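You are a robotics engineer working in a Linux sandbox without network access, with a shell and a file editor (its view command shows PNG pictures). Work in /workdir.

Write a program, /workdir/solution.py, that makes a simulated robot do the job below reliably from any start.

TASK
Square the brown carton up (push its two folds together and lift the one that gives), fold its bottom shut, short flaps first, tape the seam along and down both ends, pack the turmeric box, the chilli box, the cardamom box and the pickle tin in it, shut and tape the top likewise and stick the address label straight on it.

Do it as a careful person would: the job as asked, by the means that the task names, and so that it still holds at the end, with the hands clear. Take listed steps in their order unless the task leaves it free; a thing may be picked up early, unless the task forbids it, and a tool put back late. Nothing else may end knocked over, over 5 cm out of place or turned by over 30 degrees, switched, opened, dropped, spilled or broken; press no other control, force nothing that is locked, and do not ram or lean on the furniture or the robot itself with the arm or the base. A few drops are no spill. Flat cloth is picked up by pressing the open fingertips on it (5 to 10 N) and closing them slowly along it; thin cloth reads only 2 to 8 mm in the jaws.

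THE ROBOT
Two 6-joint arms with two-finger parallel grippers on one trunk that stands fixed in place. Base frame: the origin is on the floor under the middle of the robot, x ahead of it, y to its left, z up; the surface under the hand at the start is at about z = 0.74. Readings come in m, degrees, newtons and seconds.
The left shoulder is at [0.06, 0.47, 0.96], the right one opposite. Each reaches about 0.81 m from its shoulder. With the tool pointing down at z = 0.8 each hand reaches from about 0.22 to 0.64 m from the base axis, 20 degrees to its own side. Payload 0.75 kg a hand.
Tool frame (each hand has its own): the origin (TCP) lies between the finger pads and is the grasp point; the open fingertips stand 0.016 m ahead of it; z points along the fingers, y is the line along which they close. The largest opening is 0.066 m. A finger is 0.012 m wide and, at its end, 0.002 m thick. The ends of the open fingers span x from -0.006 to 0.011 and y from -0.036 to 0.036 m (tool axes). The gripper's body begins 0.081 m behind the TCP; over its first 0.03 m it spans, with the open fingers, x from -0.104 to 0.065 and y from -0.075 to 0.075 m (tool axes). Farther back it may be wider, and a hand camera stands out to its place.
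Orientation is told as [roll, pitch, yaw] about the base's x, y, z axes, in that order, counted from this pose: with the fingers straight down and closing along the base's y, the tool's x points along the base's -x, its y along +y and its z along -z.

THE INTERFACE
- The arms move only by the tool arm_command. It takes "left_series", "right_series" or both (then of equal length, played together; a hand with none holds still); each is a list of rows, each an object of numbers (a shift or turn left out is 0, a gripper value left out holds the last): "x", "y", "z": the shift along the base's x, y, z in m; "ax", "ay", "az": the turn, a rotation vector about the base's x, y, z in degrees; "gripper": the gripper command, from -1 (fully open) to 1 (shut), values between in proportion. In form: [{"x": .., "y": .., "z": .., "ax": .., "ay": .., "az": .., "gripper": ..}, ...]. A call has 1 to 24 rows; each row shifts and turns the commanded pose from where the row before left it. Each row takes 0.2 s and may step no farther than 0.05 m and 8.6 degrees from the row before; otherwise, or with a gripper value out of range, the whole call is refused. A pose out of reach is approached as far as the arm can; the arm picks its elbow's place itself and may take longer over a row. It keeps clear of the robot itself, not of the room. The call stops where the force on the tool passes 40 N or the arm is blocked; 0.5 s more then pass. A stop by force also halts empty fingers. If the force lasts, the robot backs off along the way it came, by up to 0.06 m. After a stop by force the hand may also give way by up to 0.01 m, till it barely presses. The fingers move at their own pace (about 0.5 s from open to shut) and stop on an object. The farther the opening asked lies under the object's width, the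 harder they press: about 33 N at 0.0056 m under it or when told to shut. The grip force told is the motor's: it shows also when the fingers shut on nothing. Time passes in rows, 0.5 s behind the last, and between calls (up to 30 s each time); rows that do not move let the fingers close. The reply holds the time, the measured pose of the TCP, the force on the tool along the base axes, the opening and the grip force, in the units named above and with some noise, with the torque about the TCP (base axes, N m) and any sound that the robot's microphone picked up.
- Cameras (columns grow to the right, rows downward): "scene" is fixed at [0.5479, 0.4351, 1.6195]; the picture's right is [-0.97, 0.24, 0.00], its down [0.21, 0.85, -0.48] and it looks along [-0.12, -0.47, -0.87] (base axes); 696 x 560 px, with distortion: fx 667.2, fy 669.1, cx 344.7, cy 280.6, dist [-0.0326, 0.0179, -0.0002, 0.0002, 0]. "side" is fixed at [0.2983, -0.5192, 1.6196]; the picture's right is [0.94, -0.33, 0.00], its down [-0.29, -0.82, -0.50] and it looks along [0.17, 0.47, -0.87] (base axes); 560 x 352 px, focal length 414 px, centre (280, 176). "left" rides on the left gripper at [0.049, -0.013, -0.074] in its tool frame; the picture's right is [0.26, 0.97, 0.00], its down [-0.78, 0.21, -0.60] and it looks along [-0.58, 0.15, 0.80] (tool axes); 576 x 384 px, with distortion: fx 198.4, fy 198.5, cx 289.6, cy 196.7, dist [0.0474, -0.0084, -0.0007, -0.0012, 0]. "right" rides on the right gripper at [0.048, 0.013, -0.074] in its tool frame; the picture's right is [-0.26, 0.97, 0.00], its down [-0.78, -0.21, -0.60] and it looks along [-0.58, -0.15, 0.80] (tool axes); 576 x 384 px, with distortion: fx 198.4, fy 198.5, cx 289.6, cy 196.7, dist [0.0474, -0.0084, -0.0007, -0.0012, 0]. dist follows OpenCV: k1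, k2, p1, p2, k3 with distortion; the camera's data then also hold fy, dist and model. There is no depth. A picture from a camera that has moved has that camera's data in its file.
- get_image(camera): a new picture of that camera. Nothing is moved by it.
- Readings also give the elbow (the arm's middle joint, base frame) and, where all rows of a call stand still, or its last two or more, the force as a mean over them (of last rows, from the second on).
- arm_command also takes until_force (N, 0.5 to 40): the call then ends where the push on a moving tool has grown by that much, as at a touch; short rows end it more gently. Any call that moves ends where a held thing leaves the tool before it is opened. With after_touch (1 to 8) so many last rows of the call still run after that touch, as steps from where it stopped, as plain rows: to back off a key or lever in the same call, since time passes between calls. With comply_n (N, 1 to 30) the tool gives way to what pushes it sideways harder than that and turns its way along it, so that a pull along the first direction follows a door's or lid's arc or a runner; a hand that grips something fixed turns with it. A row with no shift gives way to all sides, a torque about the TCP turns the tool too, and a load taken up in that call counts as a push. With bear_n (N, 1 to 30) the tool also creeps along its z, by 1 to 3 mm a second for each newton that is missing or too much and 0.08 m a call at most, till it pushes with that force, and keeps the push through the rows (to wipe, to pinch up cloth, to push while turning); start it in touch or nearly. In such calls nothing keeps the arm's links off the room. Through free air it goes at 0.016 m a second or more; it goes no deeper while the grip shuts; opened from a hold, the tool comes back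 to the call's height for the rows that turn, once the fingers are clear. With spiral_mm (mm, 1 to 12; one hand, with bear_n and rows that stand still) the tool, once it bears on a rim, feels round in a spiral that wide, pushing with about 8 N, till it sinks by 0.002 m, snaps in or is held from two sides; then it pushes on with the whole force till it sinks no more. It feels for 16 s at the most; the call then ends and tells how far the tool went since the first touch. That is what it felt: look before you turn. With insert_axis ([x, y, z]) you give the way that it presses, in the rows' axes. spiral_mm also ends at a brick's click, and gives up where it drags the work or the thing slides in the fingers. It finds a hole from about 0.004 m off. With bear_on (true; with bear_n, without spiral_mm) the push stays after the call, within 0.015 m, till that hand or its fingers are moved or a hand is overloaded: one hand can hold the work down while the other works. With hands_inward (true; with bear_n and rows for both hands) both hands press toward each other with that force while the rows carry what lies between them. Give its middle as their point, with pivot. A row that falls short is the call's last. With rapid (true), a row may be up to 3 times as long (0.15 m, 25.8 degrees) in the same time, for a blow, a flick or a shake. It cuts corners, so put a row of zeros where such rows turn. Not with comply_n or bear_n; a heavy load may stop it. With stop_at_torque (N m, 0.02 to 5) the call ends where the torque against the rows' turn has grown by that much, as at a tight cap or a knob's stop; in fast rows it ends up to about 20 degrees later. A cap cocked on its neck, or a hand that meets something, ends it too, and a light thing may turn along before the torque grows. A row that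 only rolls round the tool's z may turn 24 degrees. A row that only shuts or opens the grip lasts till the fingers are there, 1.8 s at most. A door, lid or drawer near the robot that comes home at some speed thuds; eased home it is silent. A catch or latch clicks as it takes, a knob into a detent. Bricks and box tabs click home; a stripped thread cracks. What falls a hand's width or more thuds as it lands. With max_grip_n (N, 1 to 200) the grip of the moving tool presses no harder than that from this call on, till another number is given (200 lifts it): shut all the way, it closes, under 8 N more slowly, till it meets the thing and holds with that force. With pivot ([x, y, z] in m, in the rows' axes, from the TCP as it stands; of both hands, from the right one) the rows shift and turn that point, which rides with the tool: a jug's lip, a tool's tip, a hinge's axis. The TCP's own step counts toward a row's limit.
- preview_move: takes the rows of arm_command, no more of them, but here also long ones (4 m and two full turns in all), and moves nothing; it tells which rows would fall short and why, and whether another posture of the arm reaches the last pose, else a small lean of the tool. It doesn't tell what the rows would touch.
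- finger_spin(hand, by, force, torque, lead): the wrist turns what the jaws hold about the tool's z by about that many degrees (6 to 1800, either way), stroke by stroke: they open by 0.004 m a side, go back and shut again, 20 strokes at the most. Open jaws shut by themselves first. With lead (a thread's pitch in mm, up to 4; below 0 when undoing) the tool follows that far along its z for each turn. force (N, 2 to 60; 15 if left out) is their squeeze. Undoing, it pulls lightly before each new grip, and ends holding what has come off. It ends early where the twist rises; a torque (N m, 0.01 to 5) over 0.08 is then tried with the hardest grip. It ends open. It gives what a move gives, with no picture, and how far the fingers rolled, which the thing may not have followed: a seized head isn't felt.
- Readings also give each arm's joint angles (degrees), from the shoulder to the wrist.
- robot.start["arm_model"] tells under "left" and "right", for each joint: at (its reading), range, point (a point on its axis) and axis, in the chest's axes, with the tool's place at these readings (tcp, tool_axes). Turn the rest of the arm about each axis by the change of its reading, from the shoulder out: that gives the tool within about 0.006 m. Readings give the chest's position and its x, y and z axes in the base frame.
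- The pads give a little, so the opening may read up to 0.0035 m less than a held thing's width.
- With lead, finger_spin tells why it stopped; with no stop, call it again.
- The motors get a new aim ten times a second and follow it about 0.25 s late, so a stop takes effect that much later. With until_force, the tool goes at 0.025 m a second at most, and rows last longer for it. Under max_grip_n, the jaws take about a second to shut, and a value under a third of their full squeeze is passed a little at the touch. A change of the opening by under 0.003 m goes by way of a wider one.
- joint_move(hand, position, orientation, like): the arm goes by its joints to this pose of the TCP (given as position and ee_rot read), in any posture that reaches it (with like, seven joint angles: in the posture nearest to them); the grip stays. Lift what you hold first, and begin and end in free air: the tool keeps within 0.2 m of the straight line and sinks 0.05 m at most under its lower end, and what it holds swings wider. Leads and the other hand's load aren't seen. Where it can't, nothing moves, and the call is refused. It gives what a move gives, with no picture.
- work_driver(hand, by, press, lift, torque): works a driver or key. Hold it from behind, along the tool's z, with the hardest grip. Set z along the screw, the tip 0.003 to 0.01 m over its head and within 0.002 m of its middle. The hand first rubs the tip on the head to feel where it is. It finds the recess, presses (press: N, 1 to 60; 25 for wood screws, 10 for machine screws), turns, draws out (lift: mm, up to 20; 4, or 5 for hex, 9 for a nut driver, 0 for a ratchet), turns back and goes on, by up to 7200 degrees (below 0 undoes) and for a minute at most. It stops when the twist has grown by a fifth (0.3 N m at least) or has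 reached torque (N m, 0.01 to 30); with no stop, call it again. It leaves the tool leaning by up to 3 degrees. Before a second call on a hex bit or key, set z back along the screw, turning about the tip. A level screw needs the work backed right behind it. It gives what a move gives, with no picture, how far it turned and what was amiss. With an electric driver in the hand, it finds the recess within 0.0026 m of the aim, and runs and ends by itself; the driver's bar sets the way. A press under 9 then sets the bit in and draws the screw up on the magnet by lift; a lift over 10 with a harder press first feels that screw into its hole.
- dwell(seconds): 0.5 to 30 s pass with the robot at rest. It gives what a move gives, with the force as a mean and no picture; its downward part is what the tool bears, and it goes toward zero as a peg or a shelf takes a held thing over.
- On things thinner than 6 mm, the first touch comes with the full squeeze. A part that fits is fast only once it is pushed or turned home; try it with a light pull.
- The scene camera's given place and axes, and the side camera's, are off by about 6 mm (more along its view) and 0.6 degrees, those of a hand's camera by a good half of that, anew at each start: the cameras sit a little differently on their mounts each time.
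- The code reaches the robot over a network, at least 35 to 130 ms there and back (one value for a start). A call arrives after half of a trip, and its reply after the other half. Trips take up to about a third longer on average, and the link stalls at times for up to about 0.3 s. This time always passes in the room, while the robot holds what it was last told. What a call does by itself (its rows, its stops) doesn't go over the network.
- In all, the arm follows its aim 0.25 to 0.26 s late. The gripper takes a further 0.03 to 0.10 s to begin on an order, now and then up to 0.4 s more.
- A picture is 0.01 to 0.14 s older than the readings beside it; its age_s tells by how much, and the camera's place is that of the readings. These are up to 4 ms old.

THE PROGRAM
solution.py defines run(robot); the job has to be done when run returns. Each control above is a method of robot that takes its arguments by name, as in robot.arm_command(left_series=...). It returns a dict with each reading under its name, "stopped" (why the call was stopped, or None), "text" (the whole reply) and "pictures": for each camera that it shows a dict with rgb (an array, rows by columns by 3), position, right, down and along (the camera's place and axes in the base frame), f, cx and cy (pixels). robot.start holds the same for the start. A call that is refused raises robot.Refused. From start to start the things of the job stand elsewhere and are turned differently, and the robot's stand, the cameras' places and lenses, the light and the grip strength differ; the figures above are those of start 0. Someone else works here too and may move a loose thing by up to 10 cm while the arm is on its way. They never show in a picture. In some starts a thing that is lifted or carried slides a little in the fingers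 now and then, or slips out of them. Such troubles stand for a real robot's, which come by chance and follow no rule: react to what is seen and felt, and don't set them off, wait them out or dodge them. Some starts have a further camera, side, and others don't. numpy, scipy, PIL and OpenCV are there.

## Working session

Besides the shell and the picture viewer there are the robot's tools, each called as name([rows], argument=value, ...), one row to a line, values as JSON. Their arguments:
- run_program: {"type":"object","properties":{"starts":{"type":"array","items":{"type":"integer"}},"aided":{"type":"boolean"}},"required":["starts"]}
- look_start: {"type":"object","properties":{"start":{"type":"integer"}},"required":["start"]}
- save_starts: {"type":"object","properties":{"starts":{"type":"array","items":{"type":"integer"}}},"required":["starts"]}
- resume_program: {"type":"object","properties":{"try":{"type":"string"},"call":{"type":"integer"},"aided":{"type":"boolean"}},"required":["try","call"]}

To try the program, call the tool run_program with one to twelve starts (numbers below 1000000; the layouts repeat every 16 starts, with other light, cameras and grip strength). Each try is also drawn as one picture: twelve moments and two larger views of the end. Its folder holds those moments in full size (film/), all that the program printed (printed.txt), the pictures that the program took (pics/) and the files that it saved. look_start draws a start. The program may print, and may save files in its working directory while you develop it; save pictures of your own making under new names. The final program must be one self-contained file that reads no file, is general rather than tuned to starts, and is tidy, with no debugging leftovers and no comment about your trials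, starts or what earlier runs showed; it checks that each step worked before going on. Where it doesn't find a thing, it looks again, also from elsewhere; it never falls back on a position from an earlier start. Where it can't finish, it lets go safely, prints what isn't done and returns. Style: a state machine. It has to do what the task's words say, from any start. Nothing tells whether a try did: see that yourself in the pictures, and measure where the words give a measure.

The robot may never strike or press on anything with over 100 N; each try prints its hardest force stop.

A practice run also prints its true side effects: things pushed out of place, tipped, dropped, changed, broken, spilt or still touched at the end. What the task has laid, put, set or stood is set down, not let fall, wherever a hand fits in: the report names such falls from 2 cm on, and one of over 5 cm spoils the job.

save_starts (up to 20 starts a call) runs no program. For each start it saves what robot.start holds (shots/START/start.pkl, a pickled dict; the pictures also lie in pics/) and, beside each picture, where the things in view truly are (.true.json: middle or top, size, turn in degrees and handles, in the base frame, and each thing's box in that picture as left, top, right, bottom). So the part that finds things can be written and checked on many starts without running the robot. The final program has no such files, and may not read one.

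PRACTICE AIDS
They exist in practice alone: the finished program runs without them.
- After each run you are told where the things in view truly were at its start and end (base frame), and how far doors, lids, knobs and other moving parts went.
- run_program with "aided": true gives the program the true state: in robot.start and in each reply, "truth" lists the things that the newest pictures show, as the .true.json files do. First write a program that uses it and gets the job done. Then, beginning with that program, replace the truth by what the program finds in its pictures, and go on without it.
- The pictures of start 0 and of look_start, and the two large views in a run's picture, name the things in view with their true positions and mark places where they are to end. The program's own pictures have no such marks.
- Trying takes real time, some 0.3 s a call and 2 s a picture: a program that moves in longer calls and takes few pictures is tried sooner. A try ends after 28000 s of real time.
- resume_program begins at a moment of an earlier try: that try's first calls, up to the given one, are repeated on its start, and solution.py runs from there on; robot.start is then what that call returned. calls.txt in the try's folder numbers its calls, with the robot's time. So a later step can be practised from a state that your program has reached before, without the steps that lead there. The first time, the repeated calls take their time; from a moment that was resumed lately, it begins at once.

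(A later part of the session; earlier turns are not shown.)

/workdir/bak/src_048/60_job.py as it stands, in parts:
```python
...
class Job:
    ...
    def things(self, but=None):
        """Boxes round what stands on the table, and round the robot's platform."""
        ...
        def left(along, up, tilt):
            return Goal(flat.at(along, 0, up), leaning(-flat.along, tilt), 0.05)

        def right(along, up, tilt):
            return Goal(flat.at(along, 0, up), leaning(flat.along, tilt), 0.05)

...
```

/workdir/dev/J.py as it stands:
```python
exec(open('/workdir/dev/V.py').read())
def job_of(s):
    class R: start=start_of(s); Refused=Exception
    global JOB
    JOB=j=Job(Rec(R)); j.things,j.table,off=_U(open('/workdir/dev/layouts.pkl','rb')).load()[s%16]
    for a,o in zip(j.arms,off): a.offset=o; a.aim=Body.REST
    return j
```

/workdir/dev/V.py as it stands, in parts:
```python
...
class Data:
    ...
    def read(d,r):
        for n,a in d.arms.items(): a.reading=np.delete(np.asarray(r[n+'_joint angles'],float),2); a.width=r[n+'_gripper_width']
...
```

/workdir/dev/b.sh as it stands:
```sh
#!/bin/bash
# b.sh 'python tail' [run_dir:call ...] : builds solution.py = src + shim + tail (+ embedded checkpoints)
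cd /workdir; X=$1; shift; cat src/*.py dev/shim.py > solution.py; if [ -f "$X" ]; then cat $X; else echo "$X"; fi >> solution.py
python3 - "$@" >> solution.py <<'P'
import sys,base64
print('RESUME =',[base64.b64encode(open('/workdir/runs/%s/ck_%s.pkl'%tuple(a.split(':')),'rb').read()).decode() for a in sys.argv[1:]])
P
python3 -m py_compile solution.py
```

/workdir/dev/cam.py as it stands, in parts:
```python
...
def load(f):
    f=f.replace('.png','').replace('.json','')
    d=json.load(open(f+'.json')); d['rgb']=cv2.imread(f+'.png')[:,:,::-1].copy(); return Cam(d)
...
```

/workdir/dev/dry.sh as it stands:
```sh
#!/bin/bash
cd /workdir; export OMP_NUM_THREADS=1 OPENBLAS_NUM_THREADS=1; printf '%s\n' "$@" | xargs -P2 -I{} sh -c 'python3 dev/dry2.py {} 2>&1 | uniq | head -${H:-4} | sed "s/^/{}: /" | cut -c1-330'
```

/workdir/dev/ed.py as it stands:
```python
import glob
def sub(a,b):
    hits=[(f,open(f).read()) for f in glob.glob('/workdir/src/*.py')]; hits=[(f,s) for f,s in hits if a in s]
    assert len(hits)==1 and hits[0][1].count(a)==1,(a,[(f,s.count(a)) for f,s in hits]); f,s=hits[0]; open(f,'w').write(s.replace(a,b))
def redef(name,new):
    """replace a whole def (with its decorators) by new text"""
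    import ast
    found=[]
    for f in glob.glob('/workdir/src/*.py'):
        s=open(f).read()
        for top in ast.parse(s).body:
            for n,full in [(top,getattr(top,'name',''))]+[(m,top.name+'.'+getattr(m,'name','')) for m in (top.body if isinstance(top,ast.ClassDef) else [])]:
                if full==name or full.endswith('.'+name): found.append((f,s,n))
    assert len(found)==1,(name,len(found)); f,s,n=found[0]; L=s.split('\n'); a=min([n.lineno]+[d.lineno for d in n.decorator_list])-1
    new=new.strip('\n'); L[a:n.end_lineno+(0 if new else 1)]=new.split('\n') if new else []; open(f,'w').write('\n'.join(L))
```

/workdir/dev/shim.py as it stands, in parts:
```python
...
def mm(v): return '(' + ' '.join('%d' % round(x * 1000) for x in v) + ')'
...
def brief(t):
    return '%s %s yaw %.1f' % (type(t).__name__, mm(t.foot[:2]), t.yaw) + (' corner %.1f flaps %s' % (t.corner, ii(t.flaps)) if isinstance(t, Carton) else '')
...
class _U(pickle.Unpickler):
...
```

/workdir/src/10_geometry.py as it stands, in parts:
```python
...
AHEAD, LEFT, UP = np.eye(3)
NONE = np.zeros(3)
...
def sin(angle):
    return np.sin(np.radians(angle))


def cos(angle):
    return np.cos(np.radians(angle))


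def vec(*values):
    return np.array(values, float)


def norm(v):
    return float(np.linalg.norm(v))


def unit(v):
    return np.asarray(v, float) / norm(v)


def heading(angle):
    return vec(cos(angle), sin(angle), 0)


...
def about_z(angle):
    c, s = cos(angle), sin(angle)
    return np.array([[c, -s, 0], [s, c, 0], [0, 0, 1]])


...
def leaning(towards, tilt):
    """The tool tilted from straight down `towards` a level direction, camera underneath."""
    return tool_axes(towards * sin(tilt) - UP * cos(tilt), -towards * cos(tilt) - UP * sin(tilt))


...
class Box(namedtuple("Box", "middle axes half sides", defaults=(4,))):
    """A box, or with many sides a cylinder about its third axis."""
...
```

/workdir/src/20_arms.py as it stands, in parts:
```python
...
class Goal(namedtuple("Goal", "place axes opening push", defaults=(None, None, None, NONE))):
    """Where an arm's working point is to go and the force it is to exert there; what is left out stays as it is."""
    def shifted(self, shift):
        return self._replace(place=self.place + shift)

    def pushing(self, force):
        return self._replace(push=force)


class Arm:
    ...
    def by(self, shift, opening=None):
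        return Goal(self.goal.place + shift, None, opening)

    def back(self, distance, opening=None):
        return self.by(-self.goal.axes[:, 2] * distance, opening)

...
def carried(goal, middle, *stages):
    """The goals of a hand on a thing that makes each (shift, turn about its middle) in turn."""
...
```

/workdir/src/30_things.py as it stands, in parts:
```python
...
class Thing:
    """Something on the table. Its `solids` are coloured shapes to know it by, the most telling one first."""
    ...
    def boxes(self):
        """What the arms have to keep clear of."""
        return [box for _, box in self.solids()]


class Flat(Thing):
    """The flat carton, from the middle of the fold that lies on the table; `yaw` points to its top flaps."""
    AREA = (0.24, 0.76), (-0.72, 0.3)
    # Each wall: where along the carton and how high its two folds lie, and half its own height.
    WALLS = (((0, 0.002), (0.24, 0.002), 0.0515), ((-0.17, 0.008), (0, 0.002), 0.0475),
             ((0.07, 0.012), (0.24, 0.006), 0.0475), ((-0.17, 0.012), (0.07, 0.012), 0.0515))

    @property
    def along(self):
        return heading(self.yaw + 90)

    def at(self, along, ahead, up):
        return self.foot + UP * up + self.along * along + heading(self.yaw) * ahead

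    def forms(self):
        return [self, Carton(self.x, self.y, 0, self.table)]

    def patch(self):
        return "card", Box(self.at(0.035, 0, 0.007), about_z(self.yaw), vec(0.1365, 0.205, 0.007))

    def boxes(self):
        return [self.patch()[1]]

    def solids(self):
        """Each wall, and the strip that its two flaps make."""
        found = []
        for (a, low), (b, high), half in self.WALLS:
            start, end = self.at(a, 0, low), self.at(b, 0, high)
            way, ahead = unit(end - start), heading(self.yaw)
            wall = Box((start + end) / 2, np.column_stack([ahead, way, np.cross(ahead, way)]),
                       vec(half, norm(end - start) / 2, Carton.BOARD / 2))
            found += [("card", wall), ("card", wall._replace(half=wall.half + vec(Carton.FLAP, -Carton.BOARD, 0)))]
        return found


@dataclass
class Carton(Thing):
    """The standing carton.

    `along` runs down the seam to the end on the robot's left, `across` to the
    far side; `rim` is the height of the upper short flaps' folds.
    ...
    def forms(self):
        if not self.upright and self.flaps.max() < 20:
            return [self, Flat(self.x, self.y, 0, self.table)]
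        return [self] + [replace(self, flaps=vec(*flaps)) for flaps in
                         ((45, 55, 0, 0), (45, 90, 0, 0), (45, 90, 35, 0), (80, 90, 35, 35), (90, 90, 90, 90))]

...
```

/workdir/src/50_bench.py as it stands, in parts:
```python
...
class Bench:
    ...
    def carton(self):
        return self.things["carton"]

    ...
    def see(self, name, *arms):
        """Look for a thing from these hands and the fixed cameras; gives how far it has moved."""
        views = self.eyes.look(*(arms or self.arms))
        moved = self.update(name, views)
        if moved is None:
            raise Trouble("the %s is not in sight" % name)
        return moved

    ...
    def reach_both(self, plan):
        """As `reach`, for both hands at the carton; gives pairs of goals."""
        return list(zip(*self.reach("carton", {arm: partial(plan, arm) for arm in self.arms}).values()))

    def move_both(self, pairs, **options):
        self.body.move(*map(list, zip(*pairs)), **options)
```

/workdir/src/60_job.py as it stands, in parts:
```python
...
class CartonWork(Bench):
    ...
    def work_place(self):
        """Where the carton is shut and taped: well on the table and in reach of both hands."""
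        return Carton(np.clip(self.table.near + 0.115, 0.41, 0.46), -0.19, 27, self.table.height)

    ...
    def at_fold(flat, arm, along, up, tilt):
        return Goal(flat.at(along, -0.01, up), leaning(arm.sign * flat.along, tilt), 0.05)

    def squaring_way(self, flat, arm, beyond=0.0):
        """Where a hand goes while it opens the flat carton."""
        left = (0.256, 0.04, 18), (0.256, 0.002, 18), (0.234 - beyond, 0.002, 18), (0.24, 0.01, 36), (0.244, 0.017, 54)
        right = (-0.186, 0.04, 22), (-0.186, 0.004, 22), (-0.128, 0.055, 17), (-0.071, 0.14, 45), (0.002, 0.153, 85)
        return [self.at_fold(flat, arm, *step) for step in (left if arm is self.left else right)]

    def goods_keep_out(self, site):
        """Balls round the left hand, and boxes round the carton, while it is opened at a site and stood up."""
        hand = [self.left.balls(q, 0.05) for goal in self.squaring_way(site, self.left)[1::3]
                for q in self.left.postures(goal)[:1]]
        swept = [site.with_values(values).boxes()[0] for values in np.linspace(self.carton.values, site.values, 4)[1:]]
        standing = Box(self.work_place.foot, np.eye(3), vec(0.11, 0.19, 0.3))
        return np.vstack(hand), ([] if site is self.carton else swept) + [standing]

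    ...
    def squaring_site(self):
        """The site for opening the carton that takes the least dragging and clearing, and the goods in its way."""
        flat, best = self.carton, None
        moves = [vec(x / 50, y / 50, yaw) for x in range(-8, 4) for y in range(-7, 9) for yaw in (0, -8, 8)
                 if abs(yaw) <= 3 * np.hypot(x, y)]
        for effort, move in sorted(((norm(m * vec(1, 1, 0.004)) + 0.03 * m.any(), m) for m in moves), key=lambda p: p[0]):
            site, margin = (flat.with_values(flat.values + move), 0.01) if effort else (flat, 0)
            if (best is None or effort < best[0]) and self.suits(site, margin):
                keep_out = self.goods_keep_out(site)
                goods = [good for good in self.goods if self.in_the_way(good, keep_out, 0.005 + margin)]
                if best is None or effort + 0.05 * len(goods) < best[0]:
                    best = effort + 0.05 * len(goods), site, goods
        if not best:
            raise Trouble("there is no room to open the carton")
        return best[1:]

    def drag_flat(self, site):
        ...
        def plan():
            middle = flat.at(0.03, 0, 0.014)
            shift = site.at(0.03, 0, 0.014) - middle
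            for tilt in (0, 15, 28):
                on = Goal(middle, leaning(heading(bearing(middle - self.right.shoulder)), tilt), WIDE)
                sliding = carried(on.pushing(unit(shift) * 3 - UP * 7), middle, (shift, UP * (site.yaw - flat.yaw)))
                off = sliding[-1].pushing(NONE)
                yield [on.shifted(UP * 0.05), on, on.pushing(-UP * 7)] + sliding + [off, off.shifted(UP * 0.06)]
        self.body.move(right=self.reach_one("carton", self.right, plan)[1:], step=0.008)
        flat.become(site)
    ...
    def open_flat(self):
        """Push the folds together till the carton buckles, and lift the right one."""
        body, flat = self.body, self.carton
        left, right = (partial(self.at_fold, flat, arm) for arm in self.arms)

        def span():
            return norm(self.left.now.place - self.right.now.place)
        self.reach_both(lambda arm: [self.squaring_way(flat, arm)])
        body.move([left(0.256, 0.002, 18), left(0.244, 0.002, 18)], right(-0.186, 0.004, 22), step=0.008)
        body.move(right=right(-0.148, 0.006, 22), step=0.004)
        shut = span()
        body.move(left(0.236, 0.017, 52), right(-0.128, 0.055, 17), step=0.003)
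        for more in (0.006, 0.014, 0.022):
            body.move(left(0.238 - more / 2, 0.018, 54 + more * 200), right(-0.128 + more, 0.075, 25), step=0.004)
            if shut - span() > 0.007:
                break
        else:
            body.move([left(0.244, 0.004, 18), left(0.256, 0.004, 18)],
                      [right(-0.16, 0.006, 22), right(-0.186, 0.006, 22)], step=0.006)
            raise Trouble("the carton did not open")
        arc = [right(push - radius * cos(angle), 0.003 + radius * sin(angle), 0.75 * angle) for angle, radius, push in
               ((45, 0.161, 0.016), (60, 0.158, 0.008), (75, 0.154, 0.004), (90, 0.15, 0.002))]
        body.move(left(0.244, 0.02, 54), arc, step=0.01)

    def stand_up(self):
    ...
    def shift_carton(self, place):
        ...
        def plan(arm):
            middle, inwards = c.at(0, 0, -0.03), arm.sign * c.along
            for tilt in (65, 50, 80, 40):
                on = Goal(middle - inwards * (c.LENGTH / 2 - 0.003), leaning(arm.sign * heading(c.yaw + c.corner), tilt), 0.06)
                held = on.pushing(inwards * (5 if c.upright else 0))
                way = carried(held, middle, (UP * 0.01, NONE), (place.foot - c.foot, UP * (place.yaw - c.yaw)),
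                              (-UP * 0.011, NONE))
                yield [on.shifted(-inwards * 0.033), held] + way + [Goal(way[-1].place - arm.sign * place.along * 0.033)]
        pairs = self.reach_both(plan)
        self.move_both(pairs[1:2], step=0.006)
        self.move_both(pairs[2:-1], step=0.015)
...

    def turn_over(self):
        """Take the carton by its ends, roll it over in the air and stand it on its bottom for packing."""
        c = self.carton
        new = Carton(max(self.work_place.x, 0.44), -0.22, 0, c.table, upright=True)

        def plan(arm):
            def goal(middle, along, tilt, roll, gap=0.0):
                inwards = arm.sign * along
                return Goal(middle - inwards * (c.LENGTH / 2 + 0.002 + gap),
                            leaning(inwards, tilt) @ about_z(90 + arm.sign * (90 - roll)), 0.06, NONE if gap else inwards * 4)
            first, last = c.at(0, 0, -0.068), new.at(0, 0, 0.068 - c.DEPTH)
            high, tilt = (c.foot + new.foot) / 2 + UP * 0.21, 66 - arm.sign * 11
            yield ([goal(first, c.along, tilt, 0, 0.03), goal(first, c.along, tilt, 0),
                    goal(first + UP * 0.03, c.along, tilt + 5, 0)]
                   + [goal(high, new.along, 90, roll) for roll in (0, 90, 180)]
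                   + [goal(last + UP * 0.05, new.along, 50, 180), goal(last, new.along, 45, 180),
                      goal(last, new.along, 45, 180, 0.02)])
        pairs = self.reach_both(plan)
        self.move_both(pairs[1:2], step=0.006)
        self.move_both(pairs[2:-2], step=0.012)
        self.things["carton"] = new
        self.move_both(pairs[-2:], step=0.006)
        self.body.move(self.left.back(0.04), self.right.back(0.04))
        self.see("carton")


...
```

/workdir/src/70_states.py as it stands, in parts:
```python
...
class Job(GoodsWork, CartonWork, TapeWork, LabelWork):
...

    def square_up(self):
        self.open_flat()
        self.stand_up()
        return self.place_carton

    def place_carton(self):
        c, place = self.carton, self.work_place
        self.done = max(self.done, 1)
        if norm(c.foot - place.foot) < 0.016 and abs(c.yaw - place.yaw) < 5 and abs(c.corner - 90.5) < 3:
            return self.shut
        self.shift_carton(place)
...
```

```bash
cd /workdir && for s in 0 1 5 10 12 13 14 15; do echo "#### $s"; grep -h "drag_flat\|squaring_site\|see.*carton\|XX\|!!" runs/051_start$s/log.txt | grep -v "moved 0\.\|   [am] " | cut -c1-150; done
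```

```text
#### 0
  squaring_site 38 ('Flat (435 -205) yaw -0.4', ['cardamom box']) cpu 0.2
  squaring_site 54 ('Flat (435 -205) yaw -0.4', []) cpu 0.0
  see 67 carton moved 4.0 Flat (437 -205) yaw 0.0 sup 0.90 n 374 doubt (2 3) cpu 0.1  | true (428 -85 742) y-90.0 t0
  squaring_site 67 ('Flat (437 -205) yaw 0.0', []) cpu 0.0
  !! arm_command 83 140.2 stopped in row 19 (left hand): the arm was blocked (hand on something outside); the commanded pose is now the measured one |
  XX Trouble('a move was stopped') ['square_up:1772', 'stand_up:1400', 'move:415']
  see 93 carton moved 94.5 Flat (490 -159) yaw -6.8 sup 0.63 n 242 doubt (4 5) cpu 0.8  | true (493 -40 742) y-97.0 t0 lw=7
  squaring_site 93 ('Flat (450 -199) yaw 1.2', ['turmeric box']) cpu 0.4
  squaring_site 109 ('Flat (450 -199) yaw 1.2', []) cpu 0.1
  see 122 carton moved 8.1 Flat (448 -203) yaw 0.2 sup 0.91 n 374 doubt (2 3) cpu 0.1  | true (438 -83 742) y-89.0 t0
  squaring_site 122 ('Flat (448 -203) yaw 0.2', []) cpu 0.0
  !! arm_command 138 224.3 stopped in row 19 (left hand): the arm was blocked (hand on something outside); the commanded pose is now the measured one 
  XX Trouble('a move was stopped') ['square_up:1772', 'stand_up:1400', 'move:415']
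#### 1
  squaring_site 38 ('Flat (399 -286) yaw -1.7', ['chilli box', 'pickle tin']) cpu 0.5
  squaring_site 56 ('Flat (399 -286) yaw -1.7', ['pickle tin']) cpu 0.3
  squaring_site 71 ('Flat (399 -286) yaw -1.7', []) cpu 0.1
  see 84 carton moved 7.1 Flat (405 -289) yaw -1.7 sup 0.83 n 257 doubt (3 5) cpu 0.1 
  squaring_site 84 ('Flat (405 -289) yaw -1.7', []) cpu 0.0
  see 93 carton moved 1.5 Flat (405 -290) yaw -1.6 sup 0.76 n 370 doubt (3 4) cpu 0.1  | true (406 -173 742) y-92.0 t0
  see 109 carton moved 40.5 Carton (442 -182) yaw -4.0 corner 103.6 flaps [-2 0 0 0] sup 0.70 n 365 doubt (3 8) cpu 1.0  | true (353 -193 876) y-94.0 
  see 121 carton moved 3.0 Carton (441 -179) yaw -4.2 corner 102.6 flaps [-1 -6 -1 0] sup 0.65 n 243 doubt (4 9) cpu 1.1  | true (353 -193 876) y-94.0
  see 131 carton moved 4.0 Carton (413 -193) yaw 27.2 corner 100.0 flaps [-1 -2 -1 1] sup 0.70 n 314 doubt (3 6) cpu 1.1  | true (340 -247 876) y-63.0
  see 147 carton moved 4.7 Carton (415 -194) yaw 26.7 corner 98.3 flaps [-1 -2 -1 0] sup 0.65 n 299 doubt (3 6) cpu 1.1  | true (341 -245 876) y-63.0 
  see 161 carton moved 5.3 Carton (416 -194) yaw 26.6 corner 97.1 flaps [-1 -2 -1 0] sup 0.65 n 297 doubt (3 6) cpu 1.1  | true (342 -243 876) y-63.0 
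  see 169 carton moved 1.5 Carton (417 -194) yaw 27.0 corner 96.9 flaps [-1 -1 -2 0] sup 0.68 n 299 doubt (3 6) cpu 1.1  | true (342 -243 876) y-63.0 
  see 176 carton moved 3.7 Carton (417 -193) yaw 26.9 corner 94.5 flaps [-1 -2 -1 0] sup 0.63 n 284 doubt (4 7) cpu 1.2  | true (341 -239 876) y-63.0 
  see 191 carton moved 5.7 Carton (417 -194) yaw 26.7 corner 93.7 flaps [-1 -2 -2 0] sup 0.68 n 289 doubt (4 6) cpu 1.1  | true (340 -239 876) y-63.0 
  see 197 carton moved 1.8 Carton (418 -194) yaw 27.1 corner 93.4 flaps [-1 -1 -2 0] sup 0.69 n 286 doubt (3 7) cpu 1.1  | true (340 -239 876) y-63.0 
  see 206 carton moved 4.2 Carton (415 -194) yaw 26.8 corner 93.0 flaps [-1 -2 -3 0] sup 0.69 n 295 doubt (4 6) cpu 1.1  | true (338 -238 876) y-63.0 
#### 5
  squaring_site 38 ('Flat (416 -277) yaw -0.3', ['turmeric box']) cpu 0.5
  squaring_site 54 ('Flat (416 -277) yaw -0.3', []) cpu 0.2
  see 67 carton moved 23.5 Flat (420 -278) yaw -5.8 sup 0.88 n 255 doubt (3 5) cpu 0.1  | true (429 -157 742) y-95.0 t0
  squaring_site 67 ('Flat (380 -278) yaw -5.8', []) cpu 0.0
  see 79 carton moved 5.1 Flat (383 -276) yaw -5.5 sup 0.74 n 204 doubt (4 5) cpu 0.9  | true (392 -156 742) y-95.0 t0
  squaring_site 79 ('Flat (383 -276) yaw -5.5', []) cpu 0.0
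  see 104 carton moved 32.2 Carton (441 -176) yaw -8.6 corner 101.4 flaps [-1 0 0 0] sup 0.76 n 429 doubt (3 6) cpu 0.1  | true (351 -177 876) y-98.0 
  see 117 carton moved 1.0 Carton (441 -177) yaw -8.5 corner 101.2 flaps [-1 0 0 0] sup 0.61 n 252 doubt (4 9) cpu 1.1  | true (351 -177 876) y-98.0 t
  see 124 carton moved 7.2 Carton (413 -196) yaw 26.7 corner 101.2 flaps [-1 -1 1 -1] sup 0.71 n 335 doubt (3 6) cpu 1.1  | true (342 -245 876) y-63.0
  see 138 carton moved 6.3 Carton (417 -195) yaw 26.8 corner 100.5 flaps [-1 -2 1 -2] sup 0.74 n 351 doubt (3 5) cpu 1.1  | true (346 -243 876) y-63.0
  see 153 carton moved 6.6 Carton (418 -194) yaw 26.1 corner 99.6 flaps [-1 -1 1 -1] sup 0.71 n 341 doubt (3 6) cpu 1.1  | true (345 -240 876) y-63.0 
  see 168 carton moved 5.3 Carton (417 -194) yaw 27.3 corner 97.3 flaps [-1 -1 1 -2] sup 0.69 n 326 doubt (3 6) cpu 1.0  | true (343 -239 876) y-62.0 
  see 183 carton moved 5.7 Carton (416 -195) yaw 27.1 corner 95.4 flaps [-1 -2 1 -2] sup 0.69 n 328 doubt (3 6) cpu 1.1  | true (341 -237 876) y-62.0 
  see 197 carton moved 7.7 Carton (416 -196) yaw 28.0 corner 94.1 flaps [-1 -1 1 -2] sup 0.69 n 323 doubt (3 6) cpu 1.1  | true (340 -236 876) y-61.0 
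  see 210 carton moved 9.2 Carton (415 -196) yaw 28.5 corner 92.3 flaps [-1 -2 1 -2] sup 0.70 n 318 doubt (3 6) cpu 1.1  | true (338 -235 876) y-61.0 
#### 10
  squaring_site 38 ('Flat (372 -245) yaw 2.1', ['turmeric box']) cpu 0.4
  squaring_site 53 ('Flat (372 -245) yaw 2.1', []) cpu 0.1
  see 67 carton moved 41.2 Flat (384 -249) yaw 10.1 sup 0.88 n 303 doubt (3 4) cpu 0.1  | true (363 -131 742) y-80.0 t0
  squaring_site 67 ('Flat (324 -249) yaw 2.1', []) cpu 0.1
  see 80 carton moved 41.6 Flat (341 -246) yaw 9.0 sup 0.88 n 283 doubt (3 4) cpu 0.1  | true (322 -127 742) y-81.0 t0
  squaring_site 80 ('Flat (381 -286) yaw 1.0', []) cpu 0.1
  see 93 carton moved 4.5 Flat (384 -287) yaw 1.3 sup 0.89 n 302 doubt (4 4) cpu 0.1  | true (381 -167 742) y-89.0 t0
  squaring_site 93 ('Flat (384 -287) yaw 1.3', []) cpu 0.0
  see 119 carton moved 130.8 Carton (432 -175) yaw -58.9 corner 96.8 flaps [0 1 1 1] sup 0.73 n 446 doubt (3 4) cpu 1.2  | true (380 -105 876) y-149.0
  XX Trouble('the left arm has no way to the carton') ['place_carton:1780', 'shift_carton:1429', 'reach_both:1181', 'reach:1168', 'approach:514']
  XX Trouble('the left arm has no way to the carton') ['place_carton:1780', 'shift_carton:1429', 'reach_both:1181', 'reach:1168', 'approach:514']
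#### 12
  squaring_site 38 ('Flat (360 -316) yaw -0.3', ['turmeric box', 'chilli box', 'cardamom box']) cpu 0.6
  squaring_site 55 ('Flat (360 -316) yaw -0.3', ['turmeric box', 'cardamom box']) cpu 0.6
  squaring_site 70 ('Flat (360 -316) yaw -0.3', ['cardamom box']) cpu 0.3
  squaring_site 85 ('Flat (360 -316) yaw -0.3', []) cpu 0.1
  see 98 carton moved 62.7 Flat (413 -342) yaw -1.4 sup 0.87 n 326 doubt (3 4) cpu 0.9  | true (421 -222 742) y-91.0 t0
  squaring_site 98 ('Flat (353 -302) yaw -1.4', []) cpu 0.1
  see 109 carton moved 24.8 Flat (366 -312) yaw -3.7 sup 0.76 n 281 doubt (3 4) cpu 0.1  | true (379 -192 742) y-94.0 t0
  squaring_site 109 ('Flat (366 -312) yaw -3.7', []) cpu 0.0
  !! arm_command 127 210.3 stopped in row 6 (right hand): the force on the tool passed its limit at 42 N (the readings are from after the stop); the c
  XX Trouble('a move was stopped') ['square_up:1772', 'stand_up:1411', 'move:415']
  see 137 carton NOT SURE Flat (483 -99) yaw -48.5 sup 0.13 n 55 doubt (10 9) cpu 0.9  | true (423 -103 876) y-140.0 t90 lw=98
  XX Trouble('the carton was not found') ['recover:1869', 'look_round:1162']
#### 13
  squaring_site 38 ('Flat (467 -250) yaw -0.8', ['cardamom box']) cpu 0.0
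  squaring_site 43 ('Flat (467 -250) yaw -0.8', ['cardamom box']) cpu 0.0
  squaring_site 57 ('Flat (467 -250) yaw -0.8', []) cpu 0.0
  see 83 carton NOT SURE Carton (428 -196) yaw -4.4 corner 89.9 flaps [-1 0 1 0] sup 0.14 n 62 doubt (6 22) cpu 1.0  | true (482 -45 742) y-96.0 t0 lw
  XX Trouble('the carton is not in sight') ['square_up:1772', 'stand_up:1415', 'see:1150']
  see 93 carton NOT SURE Carton (430 -195) yaw -7.2 corner 89.1 flaps [14 -5 -5 -2] sup 0.15 n 68 doubt (11 7) cpu 0.9  | true (482 -45 742) y-96.0 t0
  squaring_site 131 ('Flat (436 -243) yaw -6.0', []) cpu 0.3
  see 137 carton moved 5.2 Flat (476 -159) yaw -6.4 sup 0.64 n 236 doubt (4 6) cpu 0.8  | true (482 -45 742) y-96.0 t0 lw=5
  see 145 carton moved 4.9 Flat (435 -247) yaw -6.4 sup 0.90 n 307 doubt (3 5) cpu 0.1  | true (442 -128 742) y-96.0 t0
  squaring_site 145 ('Flat (435 -247) yaw -6.4', []) cpu 0.0
  !! arm_command 161 279.5 stopped in row 19 (left hand): the arm was blocked (hand on something outside); the commanded pose is now the measured one 
  XX Trouble('a move was stopped') ['square_up:1772', 'stand_up:1400', 'move:415']
#### 14
  squaring_site 38 ('Flat (445 -278) yaw 7.3', ['turmeric box']) cpu 0.2
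  squaring_site 55 ('Flat (445 -278) yaw 7.3', []) cpu 0.1
  see 62 carton moved 1.0 Flat (484 -317) yaw 15.1 sup 0.79 n 253 doubt (4 5) cpu 0.1  | true (449 -202 742) y-75.0 t0
  see 68 carton moved 51.0 Flat (457 -273) yaw 17.9 sup 0.83 n 262 doubt (4 6) cpu 0.1 
  squaring_site 68 ('Flat (437 -213) yaw 9.9', ['chilli box', 'cardamom box']) cpu 0.4
  squaring_site 85 ('Flat (437 -213) yaw 9.9', ['cardamom box']) cpu 0.3
  squaring_site 98 ('Flat (437 -213) yaw 9.9', []) cpu 0.1
  see 111 carton moved 23.7 Flat (443 -212) yaw 14.8 sup 0.84 n 264 doubt (4 6) cpu 0.1 
  squaring_site 111 ('Flat (443 -272) yaw 6.8', []) cpu 0.1
  see 124 carton moved 11.5 Flat (447 -273) yaw 8.9 sup 0.84 n 270 doubt (3 6) cpu 0.1 
  squaring_site 124 ('Flat (447 -233) yaw 8.9', []) cpu 0.0
  see 136 carton moved 3.2 Flat (447 -230) yaw 9.0 sup 0.82 n 278 doubt (3 6) cpu 0.1 
  squaring_site 136 ('Flat (447 -230) yaw 9.0', []) cpu 0.0
  see 145 carton moved 1.0 Flat (447 -231) yaw 9.1 sup 0.68 n 366 doubt (3 5) cpu 1.0  | true (424 -112 742) y-81.0 t0
  see 161 carton moved 40.0 Carton (437 -183) yaw -4.5 corner 103.5 flaps [-3 1 -2 0] sup 0.63 n 346 doubt (3 10) cpu 1.1  | true (348 -188 876) y-94.
  see 172 carton moved 1.3 Carton (437 -182) yaw -4.7 corner 103.1 flaps [-3 -8 0 0] sup 0.56 n 234 doubt (4 10) cpu 1.0  | true (348 -188 876) y-94.0
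  see 179 carton moved 6.1 Carton (408 -195) yaw 27.4 corner 100.5 flaps [-1 -1 -1 -1] sup 0.64 n 285 doubt (3 6) cpu 1.1  | true (336 -244 876) y-62.
  see 194 carton moved 6.9 Carton (412 -195) yaw 27.5 corner 98.3 flaps [-2 -1 -1 -1] sup 0.65 n 287 doubt (3 6) cpu 1.1  | true (337 -242 876) y-62.0
  see 208 carton moved 7.0 Carton (412 -196) yaw 27.4 corner 96.0 flaps [-2 -1 -2 -1] sup 0.63 n 269 doubt (3 6) cpu 1.1  | true (335 -238 876) y-62.0
  see 222 carton moved 9.5 Carton (410 -197) yaw 28.3 corner 93.8 flaps [-2 -1 -2 -1] sup 0.60 n 255 doubt (4 7) cpu 1.1  | true (332 -237 876) y-61.0
  see 237 carton moved 6.5 Carton (413 -196) yaw 27.1 corner 92.6 flaps [-2 -1 -2 -1] sup 0.59 n 240 doubt (5 7) cpu 1.1  | true (333 -233 876) y-62.0
#### 15
  squaring_site 38 ('Flat (425 -200) yaw 11.8', ['turmeric box']) cpu 0.4
  squaring_site 53 ('Flat (425 -200) yaw 11.8', []) cpu 0.0
  see 66 carton moved 8.7 Flat (429 -197) yaw 10.9 sup 0.73 n 152 doubt (4 7) cpu 0.8 
  squaring_site 66 ('Flat (429 -197) yaw 10.9', []) cpu 0.0
  see 91 carton moved 40.0 Carton (439 -184) yaw -4.7 corner 104.0 flaps [-7 3 1 -1] sup 0.63 n 335 doubt (4 9) cpu 1.0  | true (354 -190 876) y-95.0 
  see 102 carton moved 1.4 Carton (439 -183) yaw -4.5 corner 104.6 flaps [-1 -1 1 -1] sup 0.63 n 262 doubt (3 13) cpu 1.1  | true (354 -190 876) y-95.
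  see 109 carton moved 4.9 Carton (410 -193) yaw 27.8 corner 100.3 flaps [-1 0 1 -2] sup 0.65 n 266 doubt (4 6) cpu 1.0  | true (341 -244 876) y-62.0 
  see 124 carton moved 5.4 Carton (410 -194) yaw 27.7 corner 98.3 flaps [-2 0 1 -2] sup 0.62 n 254 doubt (4 7) cpu 1.1  | true (340 -242 876) y-62.0 t
  see 140 carton moved 3.5 Carton (412 -193) yaw 27.0 corner 97.6 flaps [-1 0 1 -1] sup 0.64 n 251 doubt (4 7) cpu 1.1  | true (340 -240 876) y-63.0 t
  see 156 carton moved 4.7 Carton (411 -194) yaw 27.4 corner 96.6 flaps [-1 0 1 -1] sup 0.65 n 258 doubt (4 7) cpu 1.0  | true (340 -240 876) y-63.0 t
  see 165 carton moved 1.0 Carton (412 -194) yaw 27.3 corner 97.0 flaps [-1 1 1 -2] sup 0.62 n 262 doubt (4 7) cpu 1.0  | true (340 -240 876) y-63.0 t
  see 172 carton moved 5.1 Carton (413 -194) yaw 27.4 corner 96.5 flaps [-2 1 1 -6] sup 0.62 n 274 doubt (3 6) cpu 1.0  | true (340 -238 876) y-63.0 t
  see 185 carton moved 8.7 Carton (413 -196) yaw 28.0 corner 95.0 flaps [-1 0 1 -9] sup 0.58 n 245 doubt (5 8) cpu 1.0  | true (340 -240 876) y-62.0 t
  see 198 carton moved 8.8 Carton (412 -197) yaw 28.0 corner 94.8 flaps [-2 1 1 -11] sup 0.60 n 265 doubt (4 7) cpu 1.1  | true (339 -239 876) y-62.0 
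  see 211 carton moved 6.2 Carton (413 -195) yaw 26.7 corner 95.7 flaps [-2 1 1 -11] sup 0.58 n 255 doubt (4 7) cpu 1.0  | true (339 -237 876) y-63.0 
```

View /workdir/runs/051_start0/film.png

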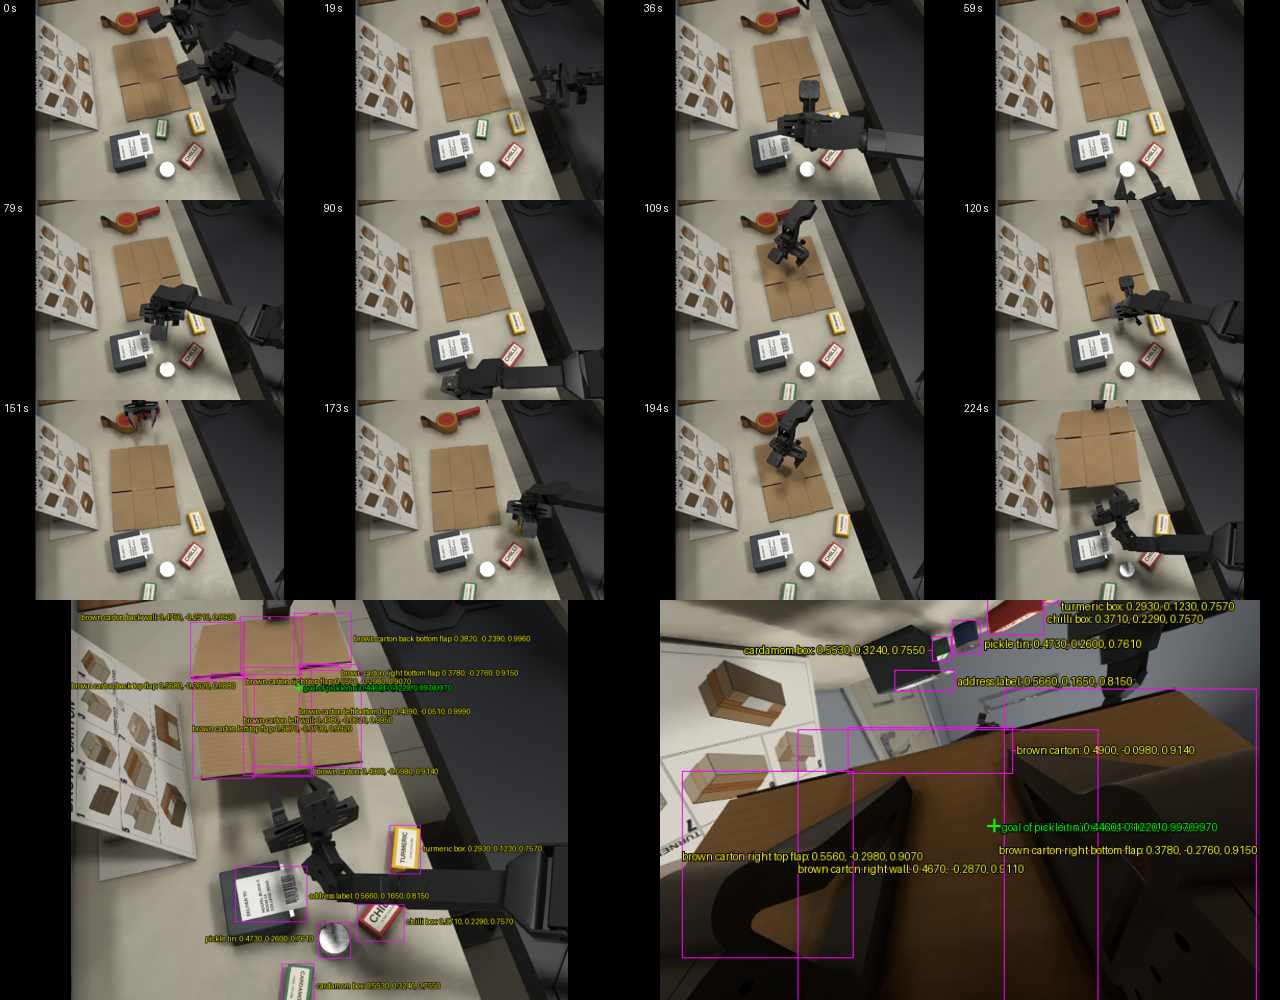

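```bash
cd /workdir && ls runs/051_start0/film runs/051_start0 | head -50; cat dev/mont.py; python3 -c "import mujoco" ; pip list 2>/dev/null | head -40
```

```text
runs/051_start0:
calls.txt
ck_0.pkl
ck_109.pkl
ck_122.pkl
ck_138.pkl
ck_38.pkl
ck_54.pkl
ck_67.pkl
ck_83.pkl
ck_93.pkl
film
film.png
log.txt
pics
printed.txt
shots.pkl
solution.py

runs/051_start0/film:
00_0s.png
01_19s.png
02_36s.png
03_59s.png
04_79s.png
05_90s.png
06_109s.png
07_120s.png
08_151s.png
09_173s.png
10_194s.png
11_224s.png
#!/usr/bin/env python3
"""mont.py out cols scale files...  (file[:x0,y0,x1,y1])"""
import sys,cv2,numpy as np,os
out,cols,sc=sys.argv[1],int(sys.argv[2]),float(sys.argv[3])
ims=[]
for f in sys.argv[4:]:
    crop=None
    if ':' in f: f,c=f.split(':'); crop=list(map(int,c.split(',')))
    im=cv2.imread(f)
    if crop: im=im[crop[1]:crop[3],crop[0]:crop[2]]
    im=cv2.resize(im,None,fx=sc,fy=sc,interpolation=cv2.INTER_CUBIC if sc>1 else cv2.INTER_AREA)
    g=float(os.environ.get('G',0.8))
    im=(255*(im/255.)**g).astype(np.uint8)
    cv2.putText(im,os.path.basename(f)[:-4],(4,14),0,0.5,(0,255,255),1)
    ims.append(im)
H=max(i.shape[0] for i in ims);W=max(i.shape[1] for i in ims)
rows=(len(ims)+cols-1)//cols
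M=np.zeros((rows*H,cols*W,3),np.uint8)
for k,i in enumerate(ims): M[k//cols*H:k//cols*H+i.shape[0],k%cols*W:k%cols*W+i.shape[1]]=i
cv2.imwrite(out,M); print(M.shape)
```

```bash
cd /workdir
python3 - <<'EOF'
exec(open('/workdir/dev/ed.py').read())
redef('Flat','''
class Flat(Thing):
    """The flat carton, from the middle of the fold that lies on the table; `yaw` points to its top flaps."""
    AREA = (0.24, 0.76), (-0.72, 0.3)
    LONG, SHORT, HALF_HEIGHT = 0.24, 0.17, 0.1365
    corner = 2.0  # how far its outer folds are open

    @property
    def along(self):
        return heading(self.yaw + 90)

    def at(self, along, ahead, up):
        return self.foot + UP * up + self.along * along + heading(self.yaw) * ahead

    def forms(self):
        place = self.x, self.y, 0, self.table
        return [Flat(*place), Carton(*place)] + [Tube(*place, corner) for corner in (15, 35, 55, 75, 90)]

    def patch(self):
        overhang, half = self.SHORT * cos(self.corner), self.SHORT / 2 * sin(self.corner) + 0.004
        return "card", Box(self.at((self.LONG - overhang) / 2, 0, half), about_z(self.yaw),
                           vec(self.HALF_HEIGHT, (self.LONG + overhang) / 2, half))

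    def solids(self):
        """Each wall, and the strip that its two flaps make."""
        side, ahead = self.SHORT * (UP * sin(self.corner) - self.along * cos(self.corner)), heading(self.yaw)
        folds = [self.at(0, 0, 0.004), self.at(self.LONG, 0, 0.004)]
        folds, found = folds + [fold + side for fold in folds[::-1]], []
        for start, end, half in zip(folds, folds[1:] + folds, (0.0515, 0.0475) * 2):
            axes = np.column_stack([ahead, unit(end - start), np.cross(ahead, unit(end - start))])
            wall = Box((start + end) / 2 - axes[:, 2] * 0.002, axes, vec(half, norm(end - start) / 2, Carton.BOARD / 2))
            found += [("card", wall), ("card", wall._replace(half=wall.half + vec(Carton.FLAP, -Carton.BOARD, 0)))]
        return found


@dataclass
class Tube(Flat):
    """The opened carton, lying on a long wall."""
    corner: float = 90.0

    SPREAD = Thing.SPREAD + (10,)

    @property
    def values(self):
        return vec(self.x, self.y, self.yaw, self.corner)

    def with_values(self, values):
        return replace(super().with_values(values), corner=values[3])
''')
sub("return [self, Flat(self.x, self.y, 0, self.table)]","return [self] + Flat(self.x, self.y, 0, self.table).forms()")
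sub("site.with_values(values).boxes()[0]","site.with_values(values).patch()[1]")
sub("(-0.071, 0.14, 45), (0.002, 0.153, 85)","(-0.09, 0.15, 10), (0.07, 0.17, 22)")
sub('''        moves = [vec(x / 50, y / 50, yaw) for x in range(-8, 4) for y in range(-7, 9) for yaw in (0, -8, 8)
                 if abs(yaw) <= 3 * np.hypot(x, y)]
        for effort, move in sorted(((norm(m * vec(1, 1, 0.004)) + 0.03 * m.any(), m) for m in moves), key=lambda p: p[0]):
''','''        moves = [vec(x / 50, y / 50, 0) for x in range(-8, 4) for y in range(-7, 9)]
        for effort, move in sorted(((norm(m) + 0.03 * m.any(), m) for m in moves), key=lambda pair: pair[0]):
''')
sub('''                sliding = carried(on.pushing(unit(shift) * 3 - UP * 7), middle, (shift, UP * (site.yaw - flat.yaw)))
                off = sliding[-1].pushing(NONE)
                yield [on.shifted(UP * 0.05), on, on.pushing(-UP * 7)] + sliding + [off, off.shifted(UP * 0.06)]
''','''                sliding = on.pushing(unit(shift) * 7 - UP * 12)
                yield [on.shifted(UP * 0.05), on, on.pushing(-UP * 12), sliding, sliding.shifted(shift),
                       on.shifted(shift), on.shifted(shift + UP * 0.06)]
''')
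sub('''        arc = [right(push - radius * cos(angle), 0.003 + radius * sin(angle), 0.75 * angle) for angle, radius, push in
               ((45, 0.161, 0.016), (60, 0.158, 0.008), (75, 0.154, 0.004), (90, 0.15, 0.002))]
        body.move(left(0.244, 0.02, 54), arc, step=0.01)
''','')
redef('stand_up','''
    def at_folds(self, corner, lift, gap=0.0):
        """Both hands at the folds of the carton opened so far; past square its left fold rises."""
        flat, tipped = self.carton, max(corner - 90, 0)
        along = flat.LONG * (1 - cos(tipped)) - flat.SHORT * cos(corner - tipped) - 0.005 - gap
        return (self.at_fold(flat, self.left, flat.LONG + 0.003 + gap, lift + flat.LONG * sin(tipped), 53),
                self.at_fold(flat, self.right, along, lift / 2 - 0.004 + flat.SHORT * sin(corner - tipped), 10 + tipped / 4))

    def bend_square(self, start):
        """Bend the carton as far past square as it goes, so that it stays open, and let it spring back."""
        flat = self.carton
        self.move_both([self.at_folds(corner, 0.018) for corner in np.linspace(start, 139, 9)], step=0.01)
        self.move_both([self.at_folds(corner, 0.005) for corner in (120, 105, 90, 75)] + [self.at_folds(60, 0.005, 0.02)],
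                       step=0.012)
        self.things["carton"] = Tube(flat.x, flat.y, flat.yaw, flat.table, 80)
        self.body.move(self.left.by(UP * 0.05), self.right.by(UP * 0.05))
        self.see("carton")

    def roll_carton(self, first, new, last, rolls, tilts):
        """Take the carton by its ends, level with `first`, and roll it in the air till it stands as `new` does."""
        old = self.carton

        def plan(arm):
            def goal(middle, along, tilt, roll, gap=0.0):
                inwards = arm.sign * along
                return Goal(middle - inwards * (new.LENGTH / 2 + 0.002 + gap),
                            leaning(inwards, tilt) @ about_z(arm.sign * roll), 0.06, NONE if gap else inwards * 4)
            high, tilt = (first + last) / 2 * vec(1, 1, 0) + UP * (new.table + 0.21), 66 - arm.sign * 11
            start, end = rolls[arm]
            yield ([goal(first, old.along, tilt, start, 0.03), goal(first, old.along, tilt, start),
                    goal(first + UP * 0.03, old.along, tilt + 5, start)]
                   + [goal(high, new.along, 90, roll) for roll in np.linspace(start, end, 3)]
                   + [goal(last + UP * 0.05, new.along, tilts[0], end), goal(last, new.along, tilts[1], end),
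                      goal(last, new.along, tilts[1], end, 0.02)])
        pairs = self.reach_both(plan)
        self.move_both(pairs[1:2], step=0.006)
        self.move_both(pairs[2:-2], step=0.012)
        self.things["carton"] = new
        self.move_both(pairs[-2:], step=0.006)
        self.body.move(self.left.back(0.04), self.right.back(0.04))
        self.see("carton")

    def stand_up(self):
        """Stand the opened carton on its top flaps."""
        new = replace(self.work_place, yaw=0, corner=self.carton.corner)
        self.roll_carton(self.carton.patch()[1].middle, new, new.foot + UP * (Flat.HALF_HEIGHT + 0.001),
                         {self.left: (0, 90), self.right: (0, 90)}, (90, 90))
''')
redef('turn_over','''
    def turn_over(self):
        """Stand the carton on its shut bottom for packing."""
        c = self.carton
        new = Carton(max(self.work_place.x, 0.44), -0.22, 0, c.table, upright=True)
        self.roll_carton(c.at(0, 0, -0.068), new, new.at(0, 0, 0.068 - c.DEPTH),
                         {self.left: (0, -180), self.right: (180, 0)}, (50, 45))
''')
sub('''                on = Goal(middle - inwards * (c.LENGTH / 2 - 0.003), leaning(arm.sign * heading(c.yaw + c.corner), tilt), 0.06)
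                held = on.pushing(inwards * (5 if c.upright else 0))
                way = carried(held, middle, (UP * 0.01, NONE), (place.foot - c.foot, UP * (place.yaw - c.yaw)),
                              (-UP * 0.011, NONE))
                yield [on.shifted(-inwards * 0.033), held] + way + [Goal(way[-1].place - arm.sign * place.along * 0.033)]
''','''                on = Goal(middle - inwards * (c.LENGTH / 2 - 0.003), leaning(arm.sign * heading(c.yaw + c.corner), tilt), 0.06)
                held = on.pushing(inwards * (5 if c.upright else 0))
                way = carried(held, middle, (UP * 0.01, NONE), (place.foot - c.foot, UP * (place.yaw - c.yaw)))
                square = way[-1]._replace(axes=leaning(arm.sign * place.along, tilt))
                down = square.shifted(-UP * 0.011)
                yield [on.shifted(-inwards * 0.033), held, *way, square, down, Goal(down.place - arm.sign * place.along * 0.033)]
''')
redef('square_up','''
    def square_up(self):
        self.open_flat()
        self.bend_square(40)
        return self.stand

    def stand(self):
        self.stand_up()
        return self.place_carton
''')
EOF
cat > dev/l2.py <<'EOF'
exec(open('/workdir/dev/V.py').read())
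L=_U(open('/workdir/dev/layouts.pkl','rb')).load()
for s in range(12,16):
    j=_U(open(f'/workdir/runs/051_start{s}/ck_38.pkl','rb')).load()[1]; L[s]=(j.things,j.table,[a.offset for a in j.arms]); print(s,mm(j.table),*[brief(t)[:30].replace('yaw ','') for t in j.things.values()])
pickle.dump(L,open('/workdir/dev/layouts.pkl','wb'))
EOF
python3 dev/l2.py; dev/b.sh '' && time H=2 dev/dry.sh $(seq 0 15) | grep -v "is done" | cut -c1-110
```

```text
12 (737 240 277) Flat (440 -356) -0.3 Feeder (562 12) -0.3 Gun (358 -692) 10.3 Good (332 -59) -23.2 Good (372 52) -86.9 Good (468 -71) 82.2 Good (394 165) 0.0
13 (741 304 429) Flat (467 -250) -0.8 Feeder (588 140) 8.4 Gun (480 -602) 25.7 Good (353 121) 4.3 Good (382 249) 22.7 Good (480 50) 21.0 Good (554 301) 0.0
14 (740 252 328) Flat (485 -318) 15.3 Feeder (624 56) -28.8 Gun (381 -697) 26.8 Good (376 25) -81.8 Good (347 160) 42.3 Good (483 87) -81.3 Good (525 216) 0.0
15 (740 296 431) Flat (425 -240) 11.8 Feeder (589 256) -3.2 Gun (416 -537) 4.1 Good (380 76) 24.9 Good (388 242) 12.3 Good (559 115) 73.1 Good (493 279) 0.0
1: 1 dry ok, t 855.2 pics 200 cpu 6 {'find_things': 1, 'make_room': 4, 'square_up': 1, 'stand': 1, 'place_cart
0: 0 dry ok, t 837.4 pics 197 cpu 6 {'find_things': 1, 'make_room': 3, 'square_up': 1, 'stand': 1, 'place_cart
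2: 2 dry ok, t 875.4 pics 203 cpu 7 {'find_things': 1, 'make_room': 4, 'square_up': 1, 'stand': 1, 'place_cart
3: 3 dry ok, t 885.8 pics 203 cpu 9 {'find_things': 1, 'make_room': 4, 'square_up': 1, 'stand': 1, 'place_cart
4: Trouble in shut: the left arm has no way to the carton.
4: Not done: shut and tape the bottom; pack the goods; shut and tape the top; stick the label on straight.
5: 5 dry ok, t 862.6 pics 200 cpu 7 {'find_things': 1, 'make_room': 3, 'square_up': 1, 'stand': 1, 'place_cart
6: 6 dry ok, t 853.8 pics 200 cpu 8 {'find_things': 1, 'make_room': 3, 'square_up': 1, 'stand': 1, 'place_cart
7: Trouble in make_room: the pickle tin cannot be moved out of the way.
7: Not done: square the carton; shut and tape the bottom; pack the goods; shut and tape the top; stick the lab
9: 9 dry ok, t 844.0 pics 200 cpu 7 {'find_things': 1, 'make_room': 4, 'square_up': 1, 'stand': 1, 'place_cart
8: 8 dry ok, t 874.4 pics 203 cpu 8 {'find_things': 1, 'make_room': 4, 'square_up': 1, 'stand': 1, 'place_cart
10: 10 dry ok, t 856.0 pics 203 cpu 8 {'find_things': 1, 'make_room': 4, 'square_up': 1, 'stand': 1, 'place_ca
11: Trouble in label: a move leads out of reach.
11: Not done: stick the label on straight.
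12: 12 dry ok, t 839.0 pics 200 cpu 7 {'find_things': 1, 'make_room': 5, 'square_up': 1, 'stand': 1, 'place_ca
14: Trouble in make_room: there is no room to open the carton.
14: Not done: square the carton; shut and tape the bottom; pack the goods; shut and tape the top; stick the la
13: Trouble in label: no free way for the left arm.
13: Not done: stick the label on straight.
15: 15 dry ok, t 852.6 pics 200 cpu 7 {'find_things': 1, 'make_room': 3, 'square_up': 1, 'stand': 1, 'place_ca
real	0m58.917s
user	1m49.226s
sys	0m2.322s
```

```bash
cd /workdir && dev/b.sh "STOP = lambda j, n, k: n in ('turn', 'recover', 'hold_shut')"
```

```text
(no output)
```

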